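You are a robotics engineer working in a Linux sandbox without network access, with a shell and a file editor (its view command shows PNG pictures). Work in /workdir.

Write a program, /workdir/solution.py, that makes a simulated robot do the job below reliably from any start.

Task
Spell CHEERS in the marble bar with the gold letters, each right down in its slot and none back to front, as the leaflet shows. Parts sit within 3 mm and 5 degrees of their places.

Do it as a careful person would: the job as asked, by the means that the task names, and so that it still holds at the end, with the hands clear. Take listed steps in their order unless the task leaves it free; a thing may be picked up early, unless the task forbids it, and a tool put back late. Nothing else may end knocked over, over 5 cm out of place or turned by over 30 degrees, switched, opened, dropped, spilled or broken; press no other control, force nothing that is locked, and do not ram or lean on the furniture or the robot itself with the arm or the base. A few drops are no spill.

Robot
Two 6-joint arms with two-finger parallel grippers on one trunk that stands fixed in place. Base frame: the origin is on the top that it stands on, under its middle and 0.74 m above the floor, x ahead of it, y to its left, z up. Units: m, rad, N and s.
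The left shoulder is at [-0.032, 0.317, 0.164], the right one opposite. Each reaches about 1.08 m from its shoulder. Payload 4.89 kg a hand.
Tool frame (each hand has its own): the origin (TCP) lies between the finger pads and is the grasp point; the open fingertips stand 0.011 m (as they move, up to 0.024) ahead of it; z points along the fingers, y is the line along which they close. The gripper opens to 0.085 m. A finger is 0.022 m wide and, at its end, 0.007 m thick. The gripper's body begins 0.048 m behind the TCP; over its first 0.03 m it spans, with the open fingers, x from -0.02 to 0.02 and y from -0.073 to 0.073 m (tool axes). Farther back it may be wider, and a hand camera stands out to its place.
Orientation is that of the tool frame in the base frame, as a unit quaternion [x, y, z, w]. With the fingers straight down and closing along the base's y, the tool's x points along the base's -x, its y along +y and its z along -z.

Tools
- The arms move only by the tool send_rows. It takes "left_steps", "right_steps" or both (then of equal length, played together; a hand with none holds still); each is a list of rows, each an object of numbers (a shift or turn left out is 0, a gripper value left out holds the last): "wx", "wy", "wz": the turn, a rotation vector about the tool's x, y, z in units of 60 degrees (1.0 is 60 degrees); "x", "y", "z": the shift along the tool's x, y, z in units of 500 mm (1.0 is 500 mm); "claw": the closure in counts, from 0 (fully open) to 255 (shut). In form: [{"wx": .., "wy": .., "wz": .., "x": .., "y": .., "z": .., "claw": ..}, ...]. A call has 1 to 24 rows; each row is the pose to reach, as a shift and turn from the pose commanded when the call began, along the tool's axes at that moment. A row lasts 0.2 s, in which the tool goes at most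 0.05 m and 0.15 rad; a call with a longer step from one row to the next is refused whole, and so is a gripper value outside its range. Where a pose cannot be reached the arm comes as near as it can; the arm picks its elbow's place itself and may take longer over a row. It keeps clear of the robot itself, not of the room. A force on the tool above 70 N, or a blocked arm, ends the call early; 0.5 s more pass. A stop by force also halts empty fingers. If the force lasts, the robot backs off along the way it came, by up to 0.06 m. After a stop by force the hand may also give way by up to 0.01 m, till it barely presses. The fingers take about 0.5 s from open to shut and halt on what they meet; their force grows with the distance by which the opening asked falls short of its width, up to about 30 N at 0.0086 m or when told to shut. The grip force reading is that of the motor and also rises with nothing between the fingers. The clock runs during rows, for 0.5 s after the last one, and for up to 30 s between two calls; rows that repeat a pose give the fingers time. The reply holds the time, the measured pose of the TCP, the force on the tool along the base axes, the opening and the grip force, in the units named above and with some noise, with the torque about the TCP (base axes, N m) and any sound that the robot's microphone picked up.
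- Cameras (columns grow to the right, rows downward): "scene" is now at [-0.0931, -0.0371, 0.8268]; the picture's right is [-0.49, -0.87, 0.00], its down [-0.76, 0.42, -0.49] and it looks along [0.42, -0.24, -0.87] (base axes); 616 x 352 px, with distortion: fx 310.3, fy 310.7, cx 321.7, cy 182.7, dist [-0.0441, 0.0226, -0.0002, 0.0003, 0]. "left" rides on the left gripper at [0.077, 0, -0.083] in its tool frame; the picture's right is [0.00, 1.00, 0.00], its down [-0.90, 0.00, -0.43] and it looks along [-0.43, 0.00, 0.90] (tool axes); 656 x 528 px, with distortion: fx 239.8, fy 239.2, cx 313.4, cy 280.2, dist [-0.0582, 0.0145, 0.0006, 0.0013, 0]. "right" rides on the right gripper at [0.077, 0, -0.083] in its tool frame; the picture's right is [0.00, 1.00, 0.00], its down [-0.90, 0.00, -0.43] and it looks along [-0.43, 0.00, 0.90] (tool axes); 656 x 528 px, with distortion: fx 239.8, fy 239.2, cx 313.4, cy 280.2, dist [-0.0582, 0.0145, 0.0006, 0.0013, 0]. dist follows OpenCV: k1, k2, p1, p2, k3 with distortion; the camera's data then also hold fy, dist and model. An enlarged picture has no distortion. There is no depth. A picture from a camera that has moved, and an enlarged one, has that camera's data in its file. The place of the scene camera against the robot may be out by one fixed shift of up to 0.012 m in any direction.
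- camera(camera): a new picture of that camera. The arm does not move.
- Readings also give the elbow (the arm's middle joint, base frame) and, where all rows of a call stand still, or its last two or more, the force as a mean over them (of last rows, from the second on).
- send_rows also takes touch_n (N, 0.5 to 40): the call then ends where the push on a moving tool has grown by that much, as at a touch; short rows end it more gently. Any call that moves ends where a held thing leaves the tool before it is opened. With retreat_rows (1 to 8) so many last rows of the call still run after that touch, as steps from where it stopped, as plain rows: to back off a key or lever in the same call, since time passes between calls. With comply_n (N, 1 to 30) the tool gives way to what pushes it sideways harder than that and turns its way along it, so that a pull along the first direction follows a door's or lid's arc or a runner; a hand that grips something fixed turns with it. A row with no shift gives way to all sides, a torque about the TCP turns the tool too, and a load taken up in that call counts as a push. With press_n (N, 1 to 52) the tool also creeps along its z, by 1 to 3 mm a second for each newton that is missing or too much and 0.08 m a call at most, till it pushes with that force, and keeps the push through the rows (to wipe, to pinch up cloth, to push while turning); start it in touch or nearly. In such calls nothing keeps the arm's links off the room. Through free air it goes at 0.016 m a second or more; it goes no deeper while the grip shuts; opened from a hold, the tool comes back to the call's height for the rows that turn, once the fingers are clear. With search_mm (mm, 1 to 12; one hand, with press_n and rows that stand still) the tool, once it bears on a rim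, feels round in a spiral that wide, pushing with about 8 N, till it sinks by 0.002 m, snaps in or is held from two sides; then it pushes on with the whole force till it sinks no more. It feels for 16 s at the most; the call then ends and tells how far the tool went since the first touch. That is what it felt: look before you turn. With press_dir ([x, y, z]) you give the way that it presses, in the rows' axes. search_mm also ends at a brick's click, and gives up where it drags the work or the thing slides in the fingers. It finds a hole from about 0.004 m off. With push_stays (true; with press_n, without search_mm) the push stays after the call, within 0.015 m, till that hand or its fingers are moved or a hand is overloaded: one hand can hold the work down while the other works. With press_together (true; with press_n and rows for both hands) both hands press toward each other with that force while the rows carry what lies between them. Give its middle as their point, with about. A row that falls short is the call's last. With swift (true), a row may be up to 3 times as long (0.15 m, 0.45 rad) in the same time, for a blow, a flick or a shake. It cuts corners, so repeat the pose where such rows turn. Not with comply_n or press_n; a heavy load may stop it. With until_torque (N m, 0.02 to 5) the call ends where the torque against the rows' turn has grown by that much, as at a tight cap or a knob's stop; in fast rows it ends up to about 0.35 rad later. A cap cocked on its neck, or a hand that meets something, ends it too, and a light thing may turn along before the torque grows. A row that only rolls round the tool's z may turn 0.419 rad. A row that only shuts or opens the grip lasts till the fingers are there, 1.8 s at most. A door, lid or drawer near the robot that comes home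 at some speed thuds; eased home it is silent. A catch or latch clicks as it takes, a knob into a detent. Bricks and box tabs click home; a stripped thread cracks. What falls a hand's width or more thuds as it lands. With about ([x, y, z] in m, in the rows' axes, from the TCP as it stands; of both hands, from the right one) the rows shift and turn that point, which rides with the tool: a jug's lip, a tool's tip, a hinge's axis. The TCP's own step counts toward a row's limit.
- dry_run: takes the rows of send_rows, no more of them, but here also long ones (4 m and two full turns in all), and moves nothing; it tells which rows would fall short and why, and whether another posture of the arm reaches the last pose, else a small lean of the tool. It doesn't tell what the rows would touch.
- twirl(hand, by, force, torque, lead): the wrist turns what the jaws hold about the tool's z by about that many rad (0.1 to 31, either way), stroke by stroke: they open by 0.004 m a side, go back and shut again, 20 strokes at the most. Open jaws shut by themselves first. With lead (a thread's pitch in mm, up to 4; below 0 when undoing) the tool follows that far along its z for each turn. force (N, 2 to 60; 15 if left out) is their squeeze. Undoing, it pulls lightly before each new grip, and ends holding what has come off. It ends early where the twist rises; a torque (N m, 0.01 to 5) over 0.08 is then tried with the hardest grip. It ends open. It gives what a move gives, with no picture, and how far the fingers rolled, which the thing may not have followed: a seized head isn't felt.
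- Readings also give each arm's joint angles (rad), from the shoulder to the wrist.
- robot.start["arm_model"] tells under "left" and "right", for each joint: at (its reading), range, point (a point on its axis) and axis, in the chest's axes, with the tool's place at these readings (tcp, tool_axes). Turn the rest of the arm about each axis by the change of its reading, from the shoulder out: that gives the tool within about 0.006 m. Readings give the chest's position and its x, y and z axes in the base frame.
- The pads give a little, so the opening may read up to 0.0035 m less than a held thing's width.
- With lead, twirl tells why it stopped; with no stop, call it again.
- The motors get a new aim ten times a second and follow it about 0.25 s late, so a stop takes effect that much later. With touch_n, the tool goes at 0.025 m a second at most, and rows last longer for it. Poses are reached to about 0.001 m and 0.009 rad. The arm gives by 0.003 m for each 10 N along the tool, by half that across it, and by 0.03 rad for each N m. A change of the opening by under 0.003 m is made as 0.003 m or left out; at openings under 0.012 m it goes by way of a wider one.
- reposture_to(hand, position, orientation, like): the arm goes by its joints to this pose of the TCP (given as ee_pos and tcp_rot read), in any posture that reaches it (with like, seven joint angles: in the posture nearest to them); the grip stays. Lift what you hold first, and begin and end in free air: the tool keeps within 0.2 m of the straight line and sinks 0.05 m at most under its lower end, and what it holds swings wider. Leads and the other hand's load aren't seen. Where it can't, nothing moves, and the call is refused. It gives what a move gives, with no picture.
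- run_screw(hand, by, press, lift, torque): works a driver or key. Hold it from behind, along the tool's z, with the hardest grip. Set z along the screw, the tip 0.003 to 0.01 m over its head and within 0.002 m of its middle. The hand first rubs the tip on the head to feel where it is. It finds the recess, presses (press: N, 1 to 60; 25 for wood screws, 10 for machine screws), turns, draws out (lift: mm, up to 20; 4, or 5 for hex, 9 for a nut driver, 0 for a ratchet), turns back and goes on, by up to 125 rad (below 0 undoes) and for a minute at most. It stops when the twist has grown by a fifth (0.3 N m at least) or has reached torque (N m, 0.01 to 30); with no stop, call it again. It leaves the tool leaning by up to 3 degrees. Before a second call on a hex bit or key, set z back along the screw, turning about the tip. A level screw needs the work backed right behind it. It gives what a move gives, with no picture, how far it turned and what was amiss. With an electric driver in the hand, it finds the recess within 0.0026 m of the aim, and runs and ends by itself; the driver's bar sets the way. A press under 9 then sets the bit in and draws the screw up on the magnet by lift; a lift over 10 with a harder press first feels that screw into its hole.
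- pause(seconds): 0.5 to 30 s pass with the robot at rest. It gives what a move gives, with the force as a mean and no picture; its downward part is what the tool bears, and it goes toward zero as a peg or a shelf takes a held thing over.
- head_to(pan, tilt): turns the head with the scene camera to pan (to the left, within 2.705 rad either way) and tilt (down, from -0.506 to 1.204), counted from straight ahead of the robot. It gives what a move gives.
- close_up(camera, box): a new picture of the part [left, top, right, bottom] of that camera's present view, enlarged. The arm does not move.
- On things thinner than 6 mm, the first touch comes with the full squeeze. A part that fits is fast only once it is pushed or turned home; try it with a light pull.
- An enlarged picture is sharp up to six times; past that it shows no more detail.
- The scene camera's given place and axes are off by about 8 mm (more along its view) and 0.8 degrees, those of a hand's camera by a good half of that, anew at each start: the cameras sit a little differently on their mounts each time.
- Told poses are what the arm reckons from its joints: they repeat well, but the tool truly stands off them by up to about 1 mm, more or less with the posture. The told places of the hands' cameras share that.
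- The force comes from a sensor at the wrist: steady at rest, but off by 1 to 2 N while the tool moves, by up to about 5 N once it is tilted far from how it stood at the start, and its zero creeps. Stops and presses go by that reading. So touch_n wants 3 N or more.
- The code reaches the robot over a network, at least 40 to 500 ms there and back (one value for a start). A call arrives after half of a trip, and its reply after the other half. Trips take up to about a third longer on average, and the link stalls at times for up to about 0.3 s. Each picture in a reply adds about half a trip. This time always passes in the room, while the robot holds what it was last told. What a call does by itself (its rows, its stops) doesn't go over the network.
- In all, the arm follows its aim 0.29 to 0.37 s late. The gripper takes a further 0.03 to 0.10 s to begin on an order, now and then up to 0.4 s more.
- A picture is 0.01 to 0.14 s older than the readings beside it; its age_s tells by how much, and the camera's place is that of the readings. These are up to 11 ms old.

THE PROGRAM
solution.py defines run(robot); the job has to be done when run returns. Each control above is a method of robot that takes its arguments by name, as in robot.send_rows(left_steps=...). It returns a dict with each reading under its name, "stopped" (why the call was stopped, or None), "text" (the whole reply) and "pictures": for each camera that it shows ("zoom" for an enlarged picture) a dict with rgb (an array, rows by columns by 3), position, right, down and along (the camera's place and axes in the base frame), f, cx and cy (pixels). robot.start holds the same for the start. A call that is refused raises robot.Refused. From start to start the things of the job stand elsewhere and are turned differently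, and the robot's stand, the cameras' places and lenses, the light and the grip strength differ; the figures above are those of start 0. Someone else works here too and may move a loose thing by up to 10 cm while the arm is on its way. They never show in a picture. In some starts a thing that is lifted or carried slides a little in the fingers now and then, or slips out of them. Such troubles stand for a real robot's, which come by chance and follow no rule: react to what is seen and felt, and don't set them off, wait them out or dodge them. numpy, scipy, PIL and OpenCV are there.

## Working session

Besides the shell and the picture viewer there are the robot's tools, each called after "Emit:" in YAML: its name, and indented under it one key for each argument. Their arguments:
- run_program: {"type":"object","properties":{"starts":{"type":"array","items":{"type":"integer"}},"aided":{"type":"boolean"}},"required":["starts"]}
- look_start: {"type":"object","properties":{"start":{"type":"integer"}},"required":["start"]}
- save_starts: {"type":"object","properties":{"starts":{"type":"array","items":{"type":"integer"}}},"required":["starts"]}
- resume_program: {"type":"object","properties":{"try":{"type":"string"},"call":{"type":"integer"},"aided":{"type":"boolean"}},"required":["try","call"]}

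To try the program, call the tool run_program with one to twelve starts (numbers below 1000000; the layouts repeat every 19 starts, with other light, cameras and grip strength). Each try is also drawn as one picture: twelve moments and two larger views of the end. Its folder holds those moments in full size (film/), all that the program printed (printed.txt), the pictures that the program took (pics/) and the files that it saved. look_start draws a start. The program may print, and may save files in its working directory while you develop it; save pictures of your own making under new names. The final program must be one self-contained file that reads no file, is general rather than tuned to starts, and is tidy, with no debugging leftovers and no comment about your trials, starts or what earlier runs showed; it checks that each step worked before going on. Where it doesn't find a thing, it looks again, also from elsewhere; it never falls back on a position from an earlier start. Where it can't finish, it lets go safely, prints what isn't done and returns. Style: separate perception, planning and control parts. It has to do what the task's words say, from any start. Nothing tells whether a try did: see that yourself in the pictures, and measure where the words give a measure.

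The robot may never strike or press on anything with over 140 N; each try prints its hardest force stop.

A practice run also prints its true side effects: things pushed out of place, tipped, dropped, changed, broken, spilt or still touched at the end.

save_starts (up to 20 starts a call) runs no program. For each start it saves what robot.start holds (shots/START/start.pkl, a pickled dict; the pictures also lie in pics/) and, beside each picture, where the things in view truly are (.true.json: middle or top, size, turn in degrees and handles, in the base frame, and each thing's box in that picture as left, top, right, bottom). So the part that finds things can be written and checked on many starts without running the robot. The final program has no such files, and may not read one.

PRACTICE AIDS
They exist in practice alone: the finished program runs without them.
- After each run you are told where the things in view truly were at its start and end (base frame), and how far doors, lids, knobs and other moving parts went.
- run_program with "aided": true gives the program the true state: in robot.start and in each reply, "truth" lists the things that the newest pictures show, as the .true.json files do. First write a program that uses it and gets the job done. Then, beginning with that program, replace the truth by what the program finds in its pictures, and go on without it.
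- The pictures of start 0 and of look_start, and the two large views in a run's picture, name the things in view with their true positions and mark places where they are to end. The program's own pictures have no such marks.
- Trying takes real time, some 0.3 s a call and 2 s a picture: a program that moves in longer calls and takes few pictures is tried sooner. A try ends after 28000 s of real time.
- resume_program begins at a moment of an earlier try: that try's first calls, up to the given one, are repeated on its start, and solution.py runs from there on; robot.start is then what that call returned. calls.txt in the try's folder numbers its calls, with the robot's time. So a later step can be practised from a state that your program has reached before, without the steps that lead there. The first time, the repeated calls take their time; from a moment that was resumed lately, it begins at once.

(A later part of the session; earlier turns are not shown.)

```bash
cd /workdir && ls && wc -l parts/*.py && cat build.sh && cat parts/00_head.py parts/10_shapes.py
```

```text
__pycache__
build.sh
dev
m1.png
m2.png
parts
pics
runs
shots
solution.py
start0
truth.py
  127 parts/00_head.py
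  128 parts/10_shapes.py
  398 parts/20_perception.py
  403 parts/30_planning.py
  564 parts/40_control.py
 1620 total
#!/bin/bash
# ./build.sh [extra dev files]  -> solution.py ; no args = final
cd /workdir; cat parts/*.py "$@" > solution.py; python3 -m py_compile solution.py && wc -l solution.py
"""Spell CHEERS in the marble bar with the gold letters.

The file has five parts: geometry, the shapes of the things, perception,
planning and control.  Lengths are in metres, angles in radians, and a pose
is a 4 x 4 matrix in the base frame unless its name says otherwise.
"""
import collections
import contextlib
import functools
import itertools

import cv2
import numpy as np
from scipy import ndimage
from scipy.optimize import least_squares
from scipy.spatial.distance import cdist
from scipy.spatial.transform import Rotation

WORD = "CHEERS"


class Trouble(Exception):
    """A step did not work; the text says why."""


@contextlib.contextmanager
def reported():
    """Say what went wrong in a block, and go on after it."""
    try:
        yield
    except Trouble as trouble:
        print(f"Trouble: {trouble}.")


# ======================================================================
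# Geometry
# ======================================================================

UP = np.array([0.0, 0.0, 1.0])


def pose(rotation=None, position=(0, 0, 0)):
    matrix = np.eye(4)
    if rotation is not None:
        matrix[:3, :3] = rotation
    matrix[:3, 3] = position
    return matrix


def turn(vector):
    return cv2.Rodrigues(np.asarray(vector, float))[0]


def rot_x(angle):
    return turn([angle, 0, 0])


def rot_y(angle):
    return turn([0, angle, 0])


def rot_z(angle):
    return turn([0, 0, angle])


def shift(x=0.0, y=0.0, z=0.0):
    return pose(None, (x, y, z))


def nudge(six):
    """The pose made of a shift (three numbers) and a rotation vector (three more)."""
    return pose(turn(six[3:6]), six[:3])


def inverse(matrix):
    return pose(matrix[:3, :3].T, -matrix[:3, :3].T @ matrix[:3, 3])


def apply(matrix, points):
    return np.asarray(points, float) @ matrix[:3, :3].T + matrix[:3, 3]


def unit(vector):
    return np.asarray(vector, float) / np.linalg.norm(vector)


def heading(matrix):
    return np.arctan2(matrix[1, 0], matrix[0, 0])


def wrap(angle):
    return (angle + np.pi) % (2 * np.pi) - np.pi


def rotation_between(first, second):
    return Rotation.from_matrix(first[:3, :3].T @ second[:3, :3]).as_rotvec()


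def gap(first, second):
    """Distance and angle between two poses."""
    return (np.linalg.norm(first[:3, 3] - second[:3, 3]),
            np.linalg.norm(rotation_between(first, second)))


def at_height(matrix, height):
    return shift(z=height - matrix[2, 3]) @ matrix


def box_points(low, high, spacing):
    sides = [np.linspace(a, b, int(np.ceil((b - a) / spacing)) + 1) for a, b in zip(low, high)]
    return np.stack(np.meshgrid(*sides, indexing="ij"), axis=-1).reshape(-1, 3)


def steps_between(start, end, length, angle):
    """Evenly spaced poses after start, up to end."""
    vector = rotation_between(start, end)
    travel = end[:3, 3] - start[:3, 3]
    count = int(np.ceil(max(np.linalg.norm(travel) / length, np.linalg.norm(vector) / angle, 1e-6)))
    return [pose(start[:3, :3] @ turn(vector * k / count), start[:3, 3] + travel * k / count)
            for k in range(1, count + 1)]


def steps_along(start, waypoints, length, angle):
    steps = []
    for waypoint in waypoints:
        steps += steps_between(steps[-1] if steps else start, waypoint, length, angle)
    return steps


# ======================================================================
# Shapes of the things
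# ======================================================================
# A letter's frame has its origin under the middle of the foot, x in the
# reading direction and z up.  The bar's frame has its origin in the middle
# of its top, x in the reading direction and z up.

THICKNESS = 0.014
STROKE = 0.012
LETTER_HEIGHT = 0.079
FOOT_HALF, FOOT_HEIGHT = 0.028, 0.007
TAB_HALF, TAB_LENGTH, TAB_CHAMFER = 0.012, 0.018, 0.002

BAR_SIZE = np.array([0.41, 0.07, 0.028])
SLOT_SIZE = np.array([0.025, 0.015])
SLOT_PITCH, SLOT_BEVEL = 0.066, 0.001
SLOT_PLACES = (np.arange(len(WORD)) - (len(WORD) - 1) / 2) * SLOT_PITCH

RACK_HEIGHT, RACK_WIDTH = 0.024, 0.044


def arc(x, z, half_width, half_height, start, end):
    angles = np.radians(np.linspace(start, end, 40))
    return list(zip(x + half_width * np.cos(angles), z + half_height * np.sin(angles)))


STEM = [(-0.02, 0.005), (-0.02, 0.079)]
GLYPHS = {  # The middle lines of the strokes.  O and T are the set's spare letters.
    "C": [arc(0.002, 0.042, 0.022, 0.031, 45, 315)],
    "H": [STEM, [(0.02, 0.005), (0.02, 0.079)], [(-0.02, 0.042), (0.02, 0.042)]],
    "E": [STEM, [(-0.02, 0.011), (0.024, 0.011)], [(-0.02, 0.042), (0.016, 0.042)],
          [(-0.02, 0.073), (0.024, 0.073)]],
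    "R": [STEM, [(-0.02, 0.073)] + arc(0.002, 0.056, 0.017, 0.017, 90, -90) + [(-0.02, 0.039)],
          [(0.0, 0.039), (0.0195, 0.005)]],
    "S": [arc(0, 0.0575, 0.019, 0.0155, 20, 270) + arc(0, 0.0265, 0.02, 0.0155, 90, -160)[1:]],
    "O": [arc(0, 0.042, 0.02, 0.031, 0, 370)],
    "T": [[(0, 0.005), (0, 0.079)], [(-0.025, 0.073), (0.025, 0.073)]],
}


class Shape:
    """A letter's body: its glyph, foot and tab, drawn out to the thickness."""

    GRID = 0.0001
    CORNER = np.array([-0.06, -0.05])

    def __init__(self, name):
        self.name = name
        drawing = self._draw(GLYPHS[name])
        contours = cv2.findContours(drawing, cv2.RETR_LIST, cv2.CHAIN_APPROX_NONE)[0]
        self.rings = [cv2.approxPolyDP(contour, 1.5, True)[:, 0] * self.GRID + self.CORNER
                      for contour in contours if len(contour) > 50]
        self.field = self.GRID * (cv2.distanceTransform(1 - drawing, cv2.DIST_L2, 5)
                                  - cv2.distanceTransform(drawing, cv2.DIST_L2, 5))
        self.symmetric = (drawing[:, 1:] != drawing[:, :0:-1]).sum() < 0.02 * drawing.sum()
        # The outline's corners on the front and on the back, and which corner follows which.
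        self.corners = np.array([np.insert(np.vstack(self.rings), 1, y, axis=1)
                                 for y in (-THICKNESS / 2, THICKNESS / 2)])
        self.ring_ends = np.cumsum([len(ring) for ring in self.rings])
        self.following = np.concatenate([np.roll(np.arange(end - len(ring), end), -1)
                                         for ring, end in zip(self.rings, self.ring_ends)])
        self.edge_points, self.edge_directions = self._edges()
        self.skin = self.edge_points[::5]
        core = box_points((-FOOT_HALF, 0, -TAB_LENGTH), (FOOT_HALF, 0, LETTER_HEIGHT), 0.005)
        self.core = core[self.distance(core) < -0.001]

    def _draw(self, strokes):
        drawing = np.zeros((1600, 1200), np.uint8)
        side = [(TAB_HALF - TAB_CHAMFER, -TAB_LENGTH), (TAB_HALF, TAB_CHAMFER - TAB_LENGTH),
                (TAB_HALF, 0), (FOOT_HALF, 0), (FOOT_HALF, FOOT_HEIGHT)]
        patches = [np.array(side + [(-x, z) for x, z in side[::-1]])]
        for line in map(np.array, strokes):
            along = np.diff(line, axis=0)
            along /= np.linalg.norm(along, axis=1)[:, None]
            along = np.vstack([along[:1], along]) + np.vstack([along, along[-1:]])
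            across = along[:, ::-1] * [1, -1] / np.linalg.norm(along, axis=1)[:, None] * STROKE / 2
            patches += [np.vstack([(line + across)[k:k + 2], (line - across)[k:k + 2][::-1]])
                        for k in range(len(line) - 1)]
        for patch in patches:
            cv2.fillPoly(drawing, [np.rint((patch - self.CORNER) / self.GRID).astype(np.int32)], 1)
        return drawing

    def _edges(self):
        """Points along every edge of the body, and the edge's direction at each."""
        points, directions = [], []
        for ring in self.rings:
            for start, end in zip(ring, np.roll(ring, -1, axis=0)):
                count = max(1, round(np.linalg.norm(end - start) / 0.002))
                (dx, dz) = unit(end - start)
                for x, z in start + np.outer((np.arange(count) + 0.5) / count, end - start):
                    points += [(x, y, z) for y in (-THICKNESS / 2, THICKNESS / 2)]
                    directions += [(dx, 0, dz)] * 2
                points += [(start[0], y, start[1]) for y in np.linspace(-0.3, 0.3, 4) * THICKNESS]
                directions += [(0, 1, 0)] * 4
        return np.array(points), np.array(directions, float)

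    def distance(self, points):
        """How far points, given in the letter's frame, are outside its body."""
        cell = (points[:, ::2] - self.CORNER) / self.GRID
        inside = np.clip(cell, 0, np.array(self.field.shape[::-1]) - 1).astype(int)
        flat = self.field[inside[:, 1], inside[:, 0]] + np.abs(cell - inside).max(axis=1) * self.GRID
        return np.maximum(flat, np.abs(points[:, 1]) - THICKNESS / 2)


SHAPES = {name: Shape(name) for name in GLYPHS}


class Letter:
    """One of the gold letters, and where it was last seen."""

    def __init__(self, shape, place):
        self.shape = shape
        self.pose = place

    @property
    def middle(self):
        return apply(self.pose, (0, 0, 0.035))


def floor_under(place):
    """The height below which a letter at rest is hidden: an upright one may have its tab in a socket."""
    return place[2, 3] if place[2, 2] > 0.9 else -1.0


def slot_pose(bar, index):
    return bar @ shift(x=SLOT_PLACES[index])
```

```bash
cd /workdir && cat parts/30_planning.py
```

```text
# ======================================================================
# Planning
# ======================================================================

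DOWN = np.diag([-1.0, 1.0, -1.0])
CAMERA_MOUNT = np.array([0.077, 0.0, -0.083])
WIDEST = 0.085
HEADROOM = 0.28        # Nothing on the table is taller.
BASE_RADIUS = 0.095    # What the hands leave free round an arm's base.
LIMB_RADIUS = 0.06
JOINT_MARGIN = 0.14
LANE = 0.14            # The wanted distance between the bar's slots and the rack's letters.
APPROACH = 0.065       # How far short of a grip the hand stops to look.

Grip = collections.namedtuple("Grip", "pose width opening")  # The pose is the tool's, in the thing's frame.


class Chain:
    """An arm's kinematics, from the robot's own description of it."""

    def __init__(self, model, chest, parking):
        self.used = [k for k, axis in enumerate(model["axis"]) if np.any(axis)]
        self.axes = np.array([unit(chest[:3, :3] @ model["axis"][k]) for k in self.used])
        self.points = apply(chest, np.array(model["point"])[self.used])
        self.rest = np.array(model["at"])[self.used]
        self.limits = np.array(model["range"])[self.used] + [JOINT_MARGIN, -JOINT_MARGIN]
        left, _, right = np.linalg.svd(np.array(model["tool_axes"]).T)
        self.tool = chest @ pose(left @ right, model["tcp"])
        self.base = self.points[0] * [1, 1, 0]
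        self.parked = Posture(self, self.facing(parking), self.forward(self.facing(parking))[0], WIDEST)

    def forward(self, joints):
        """The tool's pose, and each joint's point and axis."""
        carried, points, axes = np.eye(4), [], []
        for point, axis, angle in zip(self.points, self.axes, joints - self.rest):
            points.append(apply(carried, point))
            axes.append(carried[:3, :3] @ axis)
            rotation = turn(axis * angle)
            carried = carried @ pose(rotation, point - rotation @ point)
        return carried @ self.tool, np.array(points), np.array(axes)

    def solve(self, goal, near=None):
        """The joint angles for a pose, next to given ones or else with the elbow up; None if out of reach."""
        joints = self._seed(goal) if near is None else near.copy()
        for _ in range(25):
            tool, points, axes = self.forward(joints)
            error = np.r_[goal[:3, 3] - tool[:3, 3], tool[:3, :3] @ rotation_between(tool, goal)]
            if np.abs(error).max() < 2e-4:
                if near is None:
                    joints[-1] = wrap(joints[-1])
                within = np.all((joints > self.limits[:, 0]) & (joints < self.limits[:, 1]))
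                return joints if within and joints[4] > 0.3 else None
            jacobian = np.hstack([np.cross(axes, tool[:3, 3] - points), axes])
            step = np.linalg.solve(jacobian @ jacobian.T + 1e-5 * np.eye(6), jacobian @ error)
            joints += step / max(1, np.abs(step).max() / 0.4)
        return None

    def _seed(self, goal):
        joints = self.facing(0.0)
        wrist, wanted = (apply(place, (0, 0, -0.24)) - self.base for place in (self.forward(joints)[0], goal))
        aside = np.arcsin(np.clip(wrist[1] / np.hypot(*wanted[:2]), -0.9, 0.9))
        joints = self.facing(np.arctan2(wanted[1], wanted[0]) - aside)
        across = self.forward(joints)[0][:3, :3].T @ goal[:3, :3]
        roll = np.arctan2(across[1, 0] - across[0, 1], across[0, 0] + across[1, 1])
        joints[-1] += roll * np.sign(self.axes[-1] @ self.tool[:3, 2])
        return joints

    def facing(self, azimuth):
        """A folded posture with the fingers down, well above the table, that faces this way."""
        return np.array([azimuth * self.axes[0, 2], -0.2, 1.6, 1.4, np.pi / 2, 0.0])

    def limbs(self, joints):
        """The middles of balls that fill the arm: from the shoulder to the wrist."""
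        tool, points, _ = self.forward(joints)
        aside = points[1] - points[0]
        corners = np.vstack([points[0] + 0.4 * aside, points[0] + 1.15 * aside, points[1], points[2] + aside,
                             points[2:5], apply(tool, [(0, 0, -0.242), (0, 0, -0.17)])])
        return np.vstack([np.linspace(start, end, count + 1)[1:] for start, end, count
                          in zip(corners, corners[1:], (3, 1, 9, 3, 9, 3, 3, 2))])

    def column(self):
        """The middles of balls that fill the arm's base."""
        return self.base + np.outer(np.linspace(0, 0.19, 6), UP)


def fingertip(opening):
    """How far the fingertips stand ahead of the TCP."""
    return 0.024 - 0.013 * (max(opening - 0.01, 0) / 0.075) ** 2


@functools.lru_cache(maxsize=64)
def hand_points(opening):
    """Points that fill the gripper and its camera, in the tool's frame."""
    tip, inner = fingertip(opening), opening / 2
    finger = np.vstack([box_points((-0.011, inner, tip - 0.006), (0.011, inner + 0.007, tip), 0.006),
                        box_points((-0.011, inner, tip - 0.042), (0.011, inner + 0.012, tip - 0.008), 0.007),
                        box_points((-0.0135, inner, tip - 0.06), (0.0135, inner + 0.031, tip - 0.042), 0.01),
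                        box_points((-0.0195, 0.03, -0.092), (0.0195, 0.068, -0.052), 0.014)])
    return np.vstack([finger, finger * [1, -1, 1],
                      box_points((-0.02, -0.03, -0.075), (0.02, 0.03, -0.05), 0.014),
                      box_points((-0.04, -0.036, -0.13), (0.04, 0.036, -0.075), 0.02),
                      box_points((-0.054, -0.019, -0.122), (-0.04, 0.019, -0.082), 0.014),
                      box_points((0.045, -0.02, -0.118), (0.097, 0.02, -0.081), 0.014)])


class Posture:
    """The space that an arm takes up: the middles of balls along its limbs, and points in its hand."""

    def __init__(self, chain, joints, tool, opening):
        self.chain, self.tool = chain, tool
        self.limbs = chain.limbs(joints)
        self.hand = apply(tool, hand_points(round(opening, 3)))


def block(frame, low, high):
    """A box as its six bounding planes."""
    normals = np.vstack([frame[:3, :3].T, -frame[:3, :3].T])
    return np.column_stack([normals, -normals @ frame[:3, 3] - np.r_[high, np.negative(low)]])


def letter_blocks(place):
    half = THICKNESS / 2
    return [block(place, (-FOOT_HALF, -half, 0), (FOOT_HALF, half, LETTER_HEIGHT)),
            block(place, (-TAB_HALF, -half, -TAB_LENGTH), (TAB_HALF, half, 0))]


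def block_distance(blocks, points):
    """How near the points come to the blocks; below zero inside."""
    planes = np.reshape(blocks, (-1, 6, 4)).transpose(1, 0, 2)
    beyond = planes[..., :3] @ points.T + planes[..., 3:]
    return (np.linalg.norm(np.maximum(beyond, 0), axis=0) + np.minimum(beyond.max(axis=0), 0)).min(initial=1.0)


def base_distance(chains, points):
    return min(np.maximum(np.linalg.norm(points[:, :2] - chain.base[:2], axis=1) - BASE_RADIUS,
                          points[:, 2] - 0.26).min() for chain in chains)


class Scene:
    """What has been seen on the table."""

    def __init__(self, chains):
        self.chains = chains
        self.bar = None
        self.row, self.row_length = None, 0.0
        self.letters = []
        self.spelt = {}  # The letters that sit in the bar, by their slots.

    @property
    def free(self):
        return [index for index in range(len(WORD)) if index not in self.spelt]

    def others(self, letter):
        return [other for other in self.letters if other is not letter]

    def move_bar(self, bar):
        for letter in self.spelt.values():
            letter.pose = bar @ inverse(self.bar) @ letter.pose
        self.bar = bar

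    def rack_block(self):
        half = np.array([self.row_length / 2 + 0.02, RACK_WIDTH / 2])
        return block(self.row, (*-half, -1), (*half, 0))

    def bar_block(self):
        return block(self.bar, (*-BAR_SIZE[:2] / 2, -1), (*BAR_SIZE[:2] / 2, 0))

    def surroundings(self):
        """The hands go low only between the robot and the rack; the rest is taken to be in use."""
        far, top = 2.0, HEADROOM - RACK_HEIGHT
        behind = block(self.row, (-far, 0, -1), (far, far, top))
        behind[4] = block(self.row @ pose(rot_x(-0.34), (0, 0.04, 0)), (-far, 0, -far), (far, far, far))[4]
        end = self.row_length / 2 + 0.165
        return [behind, block(self.row, (-far, 0.35, -1), (far, far, far)),
                block(self.row, (-far, -0.125, -1), (-end, far, 0.16 - RACK_HEIGHT))]

    def room(self, chain, other=None, without=None, with_bar=True):
        """The room for one arm, with the other in a given posture or else parked."""
        other = other or self.chains[1 - self.chains.index(chain)].parked
        if self.row is None:
            return Room(chain, other, [], floor=HEADROOM)
        blocks = self.surroundings() + [self.rack_block()]
        if not self.letters:
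            half = np.array([self.row_length / 2, THICKNESS / 2])
            blocks.append(block(self.row, (*-half, 0), (*half, LETTER_HEIGHT)))
        if with_bar:
            blocks.append(self.bar_block())
        for letter in self.others(without):
            if with_bar or letter not in self.spelt.values():
                blocks += letter_blocks(letter.pose)
        return Room(chain, other, blocks)


class Room:
    """What one arm keeps off: blocks, a floor, its own body and the other arm."""

    def __init__(self, chain, other, blocks, floor=0.0):
        self.chain, self.other = chain, other
        self.blocks = np.array(blocks)
        self.floor = floor

    def clearance(self, tool, joints, opening, load=None):
        """The least distance of the hand, its load and the arm from the things; -1 if they meet the robot."""
        own, other = Posture(self.chain, joints, tool, opening), self.other
        points = own.hand if load is None else np.vstack([own.hand, apply(tool, load)])
        if (base_distance((own.chain, other.chain), points) < -0.005
                or cdist(own.limbs, other.limbs).min() < 2 * LIMB_RADIUS + 0.01
                or cdist(own.hand[::3], np.vstack([own.limbs[:13], other.limbs])).min() < LIMB_RADIUS + 0.027
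                or cdist(other.hand[::3], own.limbs).min() < LIMB_RADIUS + 0.027):
            return -1.0
        return min(block_distance(self.blocks, points), points[:, 2].min() - self.floor,
                   block_distance(self.blocks, own.limbs) - LIMB_RADIUS,
                   own.limbs[13:, 2].min() - LIMB_RADIUS - self.floor,
                   cdist(points[::3], other.hand[::3]).min() - 0.01)

    def in_sight(self, tool, points):
        """Whether the robot's body leaves the hand's camera a free view of these points."""
        body = np.vstack([self.chain.limbs(self.chain.solve(tool))[:25], self.other.limbs,
                          self.chain.column(), self.other.chain.column()])
        lines = np.linspace(apply(tool, CAMERA_MOUNT)[None], points, 20).reshape(-1, 3)
        return cdist(lines, body).min() > LIMB_RADIUS + 0.012

    def allows(self, path, opening, margin, load=None, joints=None):
        """Whether the arm can follow a path of close poses and keep a margin all the way."""
        for tool in path:
            joints = self.chain.solve(tool, joints)
            if joints is None or self.clearance(tool, joints, opening, load) < margin:
                return False
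        return True


def routes(room, start, joints, goal, opening, load=None, detours=(), margin=0.015):
    """Lists of waypoints to the goal that keep clear of the room: by the given detours, then ever higher."""
    chain = room.chain
    goal_joints = chain.solve(goal)
    if goal_joints is None:
        return
    margin = min(margin, room.clearance(goal, goal_joints, opening, load))
    if margin < 0:
        return
    at_start = room.clearance(start, joints, opening, load)
    heights = (0, *(max(start[2, 3], goal[2, 3]) + np.array([0, 0.03, 0.07, 0.13, 0.22])))
    overs = [[at_height(end, max(height, end[2, 3])) for end in (start, goal)] for height in heights]
    for ends, arced in [*itertools.product(detours, [False]), *itertools.product(overs[:4], [False]),
                        *itertools.product(overs, [True]), *itertools.product(overs[4:], [False])]:
        first, last = chain.solve(ends[0], joints), chain.solve(ends[1], goal_joints)
        if first is None or last is None:
            continue
        # The joints say which way round the hand turns.
        shares = np.linspace(0, 1, 2 + int(np.abs(last - first).max() / 0.4))[1:-1]
        sweep = [chain.forward(first + share * (last - first))[0] for share in shares]
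        if not arced:
            for tool, share in zip(sweep, shares):
                tool[:3, 3] = ends[0][:3, 3] + share * (ends[1][:3, 3] - ends[0][:3, 3])
        # A hand that starts close to something may stay that close only while it leaves.
        leaving, onward = steps_between(start, ends[0], 0.02, 0.15), [*sweep, ends[1], goal]
        if (room.allows(leaving, opening, min(margin, at_start) - 0.001, load, joints)
                and room.allows(steps_along(ends[0], onward, 0.02, 0.15), opening,
                                max(min(margin, at_start) - 0.001, min(margin, 0.004) - 0.001), load, first)):
            yield [ends[0], *onward]


def lanes(row, start, goal):
    """Detours that carry a letter low along the near side of the rack, instead of over its letters."""
    for offset, rise in ((0.06, 0), (0.045, 0), (0.034, 0.02), (0.028, 0.02)):
        yield [at_height(shift(*-(apply(inverse(row), end[:3, 3])[1] + offset) * row[:3, 1]) @ end, start[2, 3] + rise)
               for end in (start, goal)]


def viewpoint(target, distance, yaw, lean=0.0, azimuth=0.0):
    """The tool's pose whose camera has the target straight ahead, with the fingers leaning towards an azimuth."""
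    rotation = turn(-lean * rot_z(azimuth)[:, 1]) @ rot_z(yaw) @ DOWN
    return pose(rotation, target - rotation @ (CAMERA_MOUNT + distance * UP))


def face_viewpoints(place, distances):
    """Viewpoints on the front of what stands at a place, the squarest first, and then on its back."""
    target = apply(place, (0, 0, 0.04))
    normal = heading(place) + np.pi / 2
    sides = sorted(itertools.product(np.arange(-1.0, 1.1, 0.25), (0.65, 0.85, 1.05), (0, np.pi)),
                   key=lambda side: side[2] - np.cos(side[0]) * np.sin(min(side[1], 0.85)))
    for (swing, lean, back), distance in itertools.product(sides, distances):
        azimuth = normal + swing + back
        yield viewpoint(target, distance, azimuth, lean, azimuth)


def viewpoints_round(target):
    """Sets of viewpoints that look down on a point from different sides."""
    for azimuth, lean in ((0, 0), (-np.pi / 2, 0.55), (np.pi / 2, 0.55), (np.pi, 0.4), (0, 0.4)):
        yield [viewpoint(target, distance, yaw, lean, azimuth + swing)
               for swing in (0, 0.5, -0.5) for distance in (0.3, 0.38) for yaw in (0, 1.5, -1.5, 3)]


def face_grips(shape, leans=(0, 0.3, -0.3, 0.6, -0.6, 0.9, -0.9)):
    """Grips that pinch a letter's faces from its top, and leave its foot free."""
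    pad = box_points((-0.011, 0, 0.034), (0.011, 0, 0.071), 0.002)
    x = max(np.linspace(-0.012, 0.012, 5),
            key=lambda x: (shape.distance(pad + (x, 0, 0)) < 0).mean() * (1 - abs(x) / 0.03))
    return [Grip(pose(rot_y(lean) @ rot_z(yaw) @ DOWN, (x, 0, 0.056)), THICKNESS, 0.036)
            for lean in leans for yaw in (np.pi, 0)]


def edge_grips(place):
    """Grips that pinch a lying letter across its tab or its foot, and leave the glyph free for the other hand."""
    side = -np.sign(place[2, 1]) or 1.0
    for half, lean in ((FOOT_HALF, 0), (TAB_HALF, 0), (FOOT_HALF, 0.3), (TAB_HALF, 0.3), (FOOT_HALF, -0.3),
                       (FOOT_HALF, 0.6), (TAB_HALF, -0.3), (TAB_HALF, 0.55), (FOOT_HALF, -0.5)):
        ahead = np.array([0, side * np.cos(lean), np.sin(lean)])
        depth = THICKNESS / 2 - 0.002 - 0.011 * abs(ahead[2])
        if half == FOOT_HALF:
            along = FOOT_HEIGHT / 2 + 0.004 * np.tan(lean)
        else:
            along = -0.003 - 0.011 / np.cos(lean) - max(0, -np.tan(lean)) * (depth + THICKNESS / 2)
        for closing in np.outer((1, -1), (1, 0, 0)):
            tool = pose(np.column_stack([np.cross(closing, ahead), closing, ahead]), (0, side * depth, along))
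            yield Grip(tool @ shift(z=-fingertip(2 * half)), 2 * half, 2 * half + 0.009)


def can_pinch(room, place, grip, margin=0.0015):
    """Whether the hand can come at this grip on a thing at a place, and lift it."""
    tool = place @ grip.pose
    path = [tool @ shift(z=-back) for back in (0, APPROACH / 2, APPROACH, 0)] + [shift(z=0.05) @ tool]
    return room.allows(path, grip.opening, margin)


def ways_to_take(scene, letter, slot):
    """An arm's chain and a grip to pick the letter up with: first those that also serve to put it in its slot."""
    chains = sorted(scene.chains, key=lambda chain: np.linalg.norm(chain.base - letter.middle))
    rooms = [scene.room(chain, without=letter) for chain in chains]
    for grip, room in itertools.product(face_grips(letter.shape), rooms):
        if can_pinch(room, letter.pose, grip) and can_pinch(room, slot, grip):
            yield room.chain, grip
    for margin, grip, room in itertools.product((0.0015, -0.002), edge_grips(letter.pose), rooms):
        if can_pinch(room, letter.pose, grip, margin):
            yield room.chain, grip


def meetings(scene, giver, taker, letter, hold, slot):
    """Where one hand can hold a letter out to the other: the letter's pose, and the taking hand's grip."""
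    giving_room = scene.room(giver, without=letter)
    for grip in face_grips(letter.shape):
        if not can_pinch(scene.room(taker, without=letter), slot, grip):
            continue
        # The hands come in like the arms of a V.
        down, across = unit(grip.pose[:3, 2] + hold[2, :3]), unit(grip.pose[:3, 2] - hold[2, :3])
        for swing, rise, along in itertools.product((0, 0.5, -0.5), (0.19, 0.24), (-0.12, 0.0, -0.22)):
            towards = rot_z(swing) @ unit(giver.base - taker.base)
            rotation = (np.column_stack([towards, np.cross(-UP, towards), -UP])
                        @ np.array([across, np.cross(down, across), down]))
            middle = (giver.base + taker.base) / 2 + along * unit(scene.chains[0].base - scene.chains[1].base)
            middle += rise * UP - (apply(inverse(scene.row), middle)[1] + 0.06) * scene.row[:3, 1]
            place = pose(rotation, middle) @ shift(z=-0.03)
            tool = place @ inverse(hold)
            if giving_room.allows([tool, tool @ shift(z=-APPROACH)], 0.06, 0.015):
                posture = Posture(giver, giver.solve(tool), tool, 0.06)
                if can_pinch(scene.room(taker, posture, letter), place, grip, 0.004):
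                    yield place, grip


def bar_goal(scene):
    """Where the bar lies well: along the rack, with room beside it and its last slot clear of the right arm."""
    goal = at_height(scene.row @ shift(y=-LANE), BAR_SIZE[2])
    along, across, _ = apply(inverse(goal), scene.chains[-1].base)
    return goal @ shift(x=along - np.sqrt(max(0.19 ** 2 - across ** 2, 0)) - SLOT_PLACES[-1])


def bar_lies_well(scene):
    slots = np.array([slot_pose(scene.bar, index)[:3, 3] for index in scene.free])
    along, across, _ = apply(inverse(scene.row), slots).T
    last = apply(inverse(bar_goal(scene)), slots[-1])[0] - SLOT_PLACES[-1]
    return np.all(np.abs(across + LANE) < 0.03) and abs(last) < 0.015


def dragged(bar, index, targets):
    """The bar's poses as one of its slots is drawn through these points and the rest trails."""
    trail = 0.3 * np.sign(-SLOT_PLACES[index])
    poses = [bar]
    for step in steps_along(pose(None, slot_pose(bar, index)[:3, 3]), [pose(None, t) for t in targets], 0.01, 1):
        held = slot_pose(poses[-1], index)
        aside = apply(inverse(held), step[:3, 3])[1]
        poses.append(pose(rot_z(heading(held) - aside / trail), step[:3, 3]) @ shift(x=-SLOT_PLACES[index]))
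    return poses


def bar_drags(scene):
    """Ways to slide the bar towards its goal, the best first: a slot, a grip on its wall, and the bar's poses."""
    goal = bar_goal(scene)
    outline = box_points((*-BAR_SIZE[:2] / 2, -0.01), (*BAR_SIZE[:2] / 2, -0.01), 0.02)
    wall = (BAR_SIZE[1] - SLOT_SIZE[1]) / 2
    drags = []
    for index, straight in itertools.product(scene.free, (0, 0.3, 0.6, 0.9)):
        start, end = slot_pose(scene.bar, index)[:3, 3], slot_pose(goal, index)[:3, 3]
        poses = dragged(scene.bar, index, [start + straight * goal[:3, 0] * (goal[:3, 0] @ (end - start)), end])
        points = np.vstack([apply(place, outline) for place in poses[1:]])
        room = min(block_distance([scene.rack_block()], points), base_distance(scene.chains, points) + 0.015, 0.005)
        miss = max(gap(slot_pose(poses[-1], k), slot_pose(goal, k))[0] for k in (0, -1))
        drags.append((miss - 10 * room - 0.3 * abs(SLOT_PLACES[index]), index, poses))
    for _, index, poses in sorted(drags, key=lambda drag: drag[0]):
        for yaw in (np.pi, 0):
            tool = pose(rot_z(yaw) @ DOWN, (SLOT_PLACES[index], (wall - BAR_SIZE[1]) / 2, fingertip(wall) - 0.0075))
            yield index, Grip(tool, wall, wall + 0.005), poses
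```

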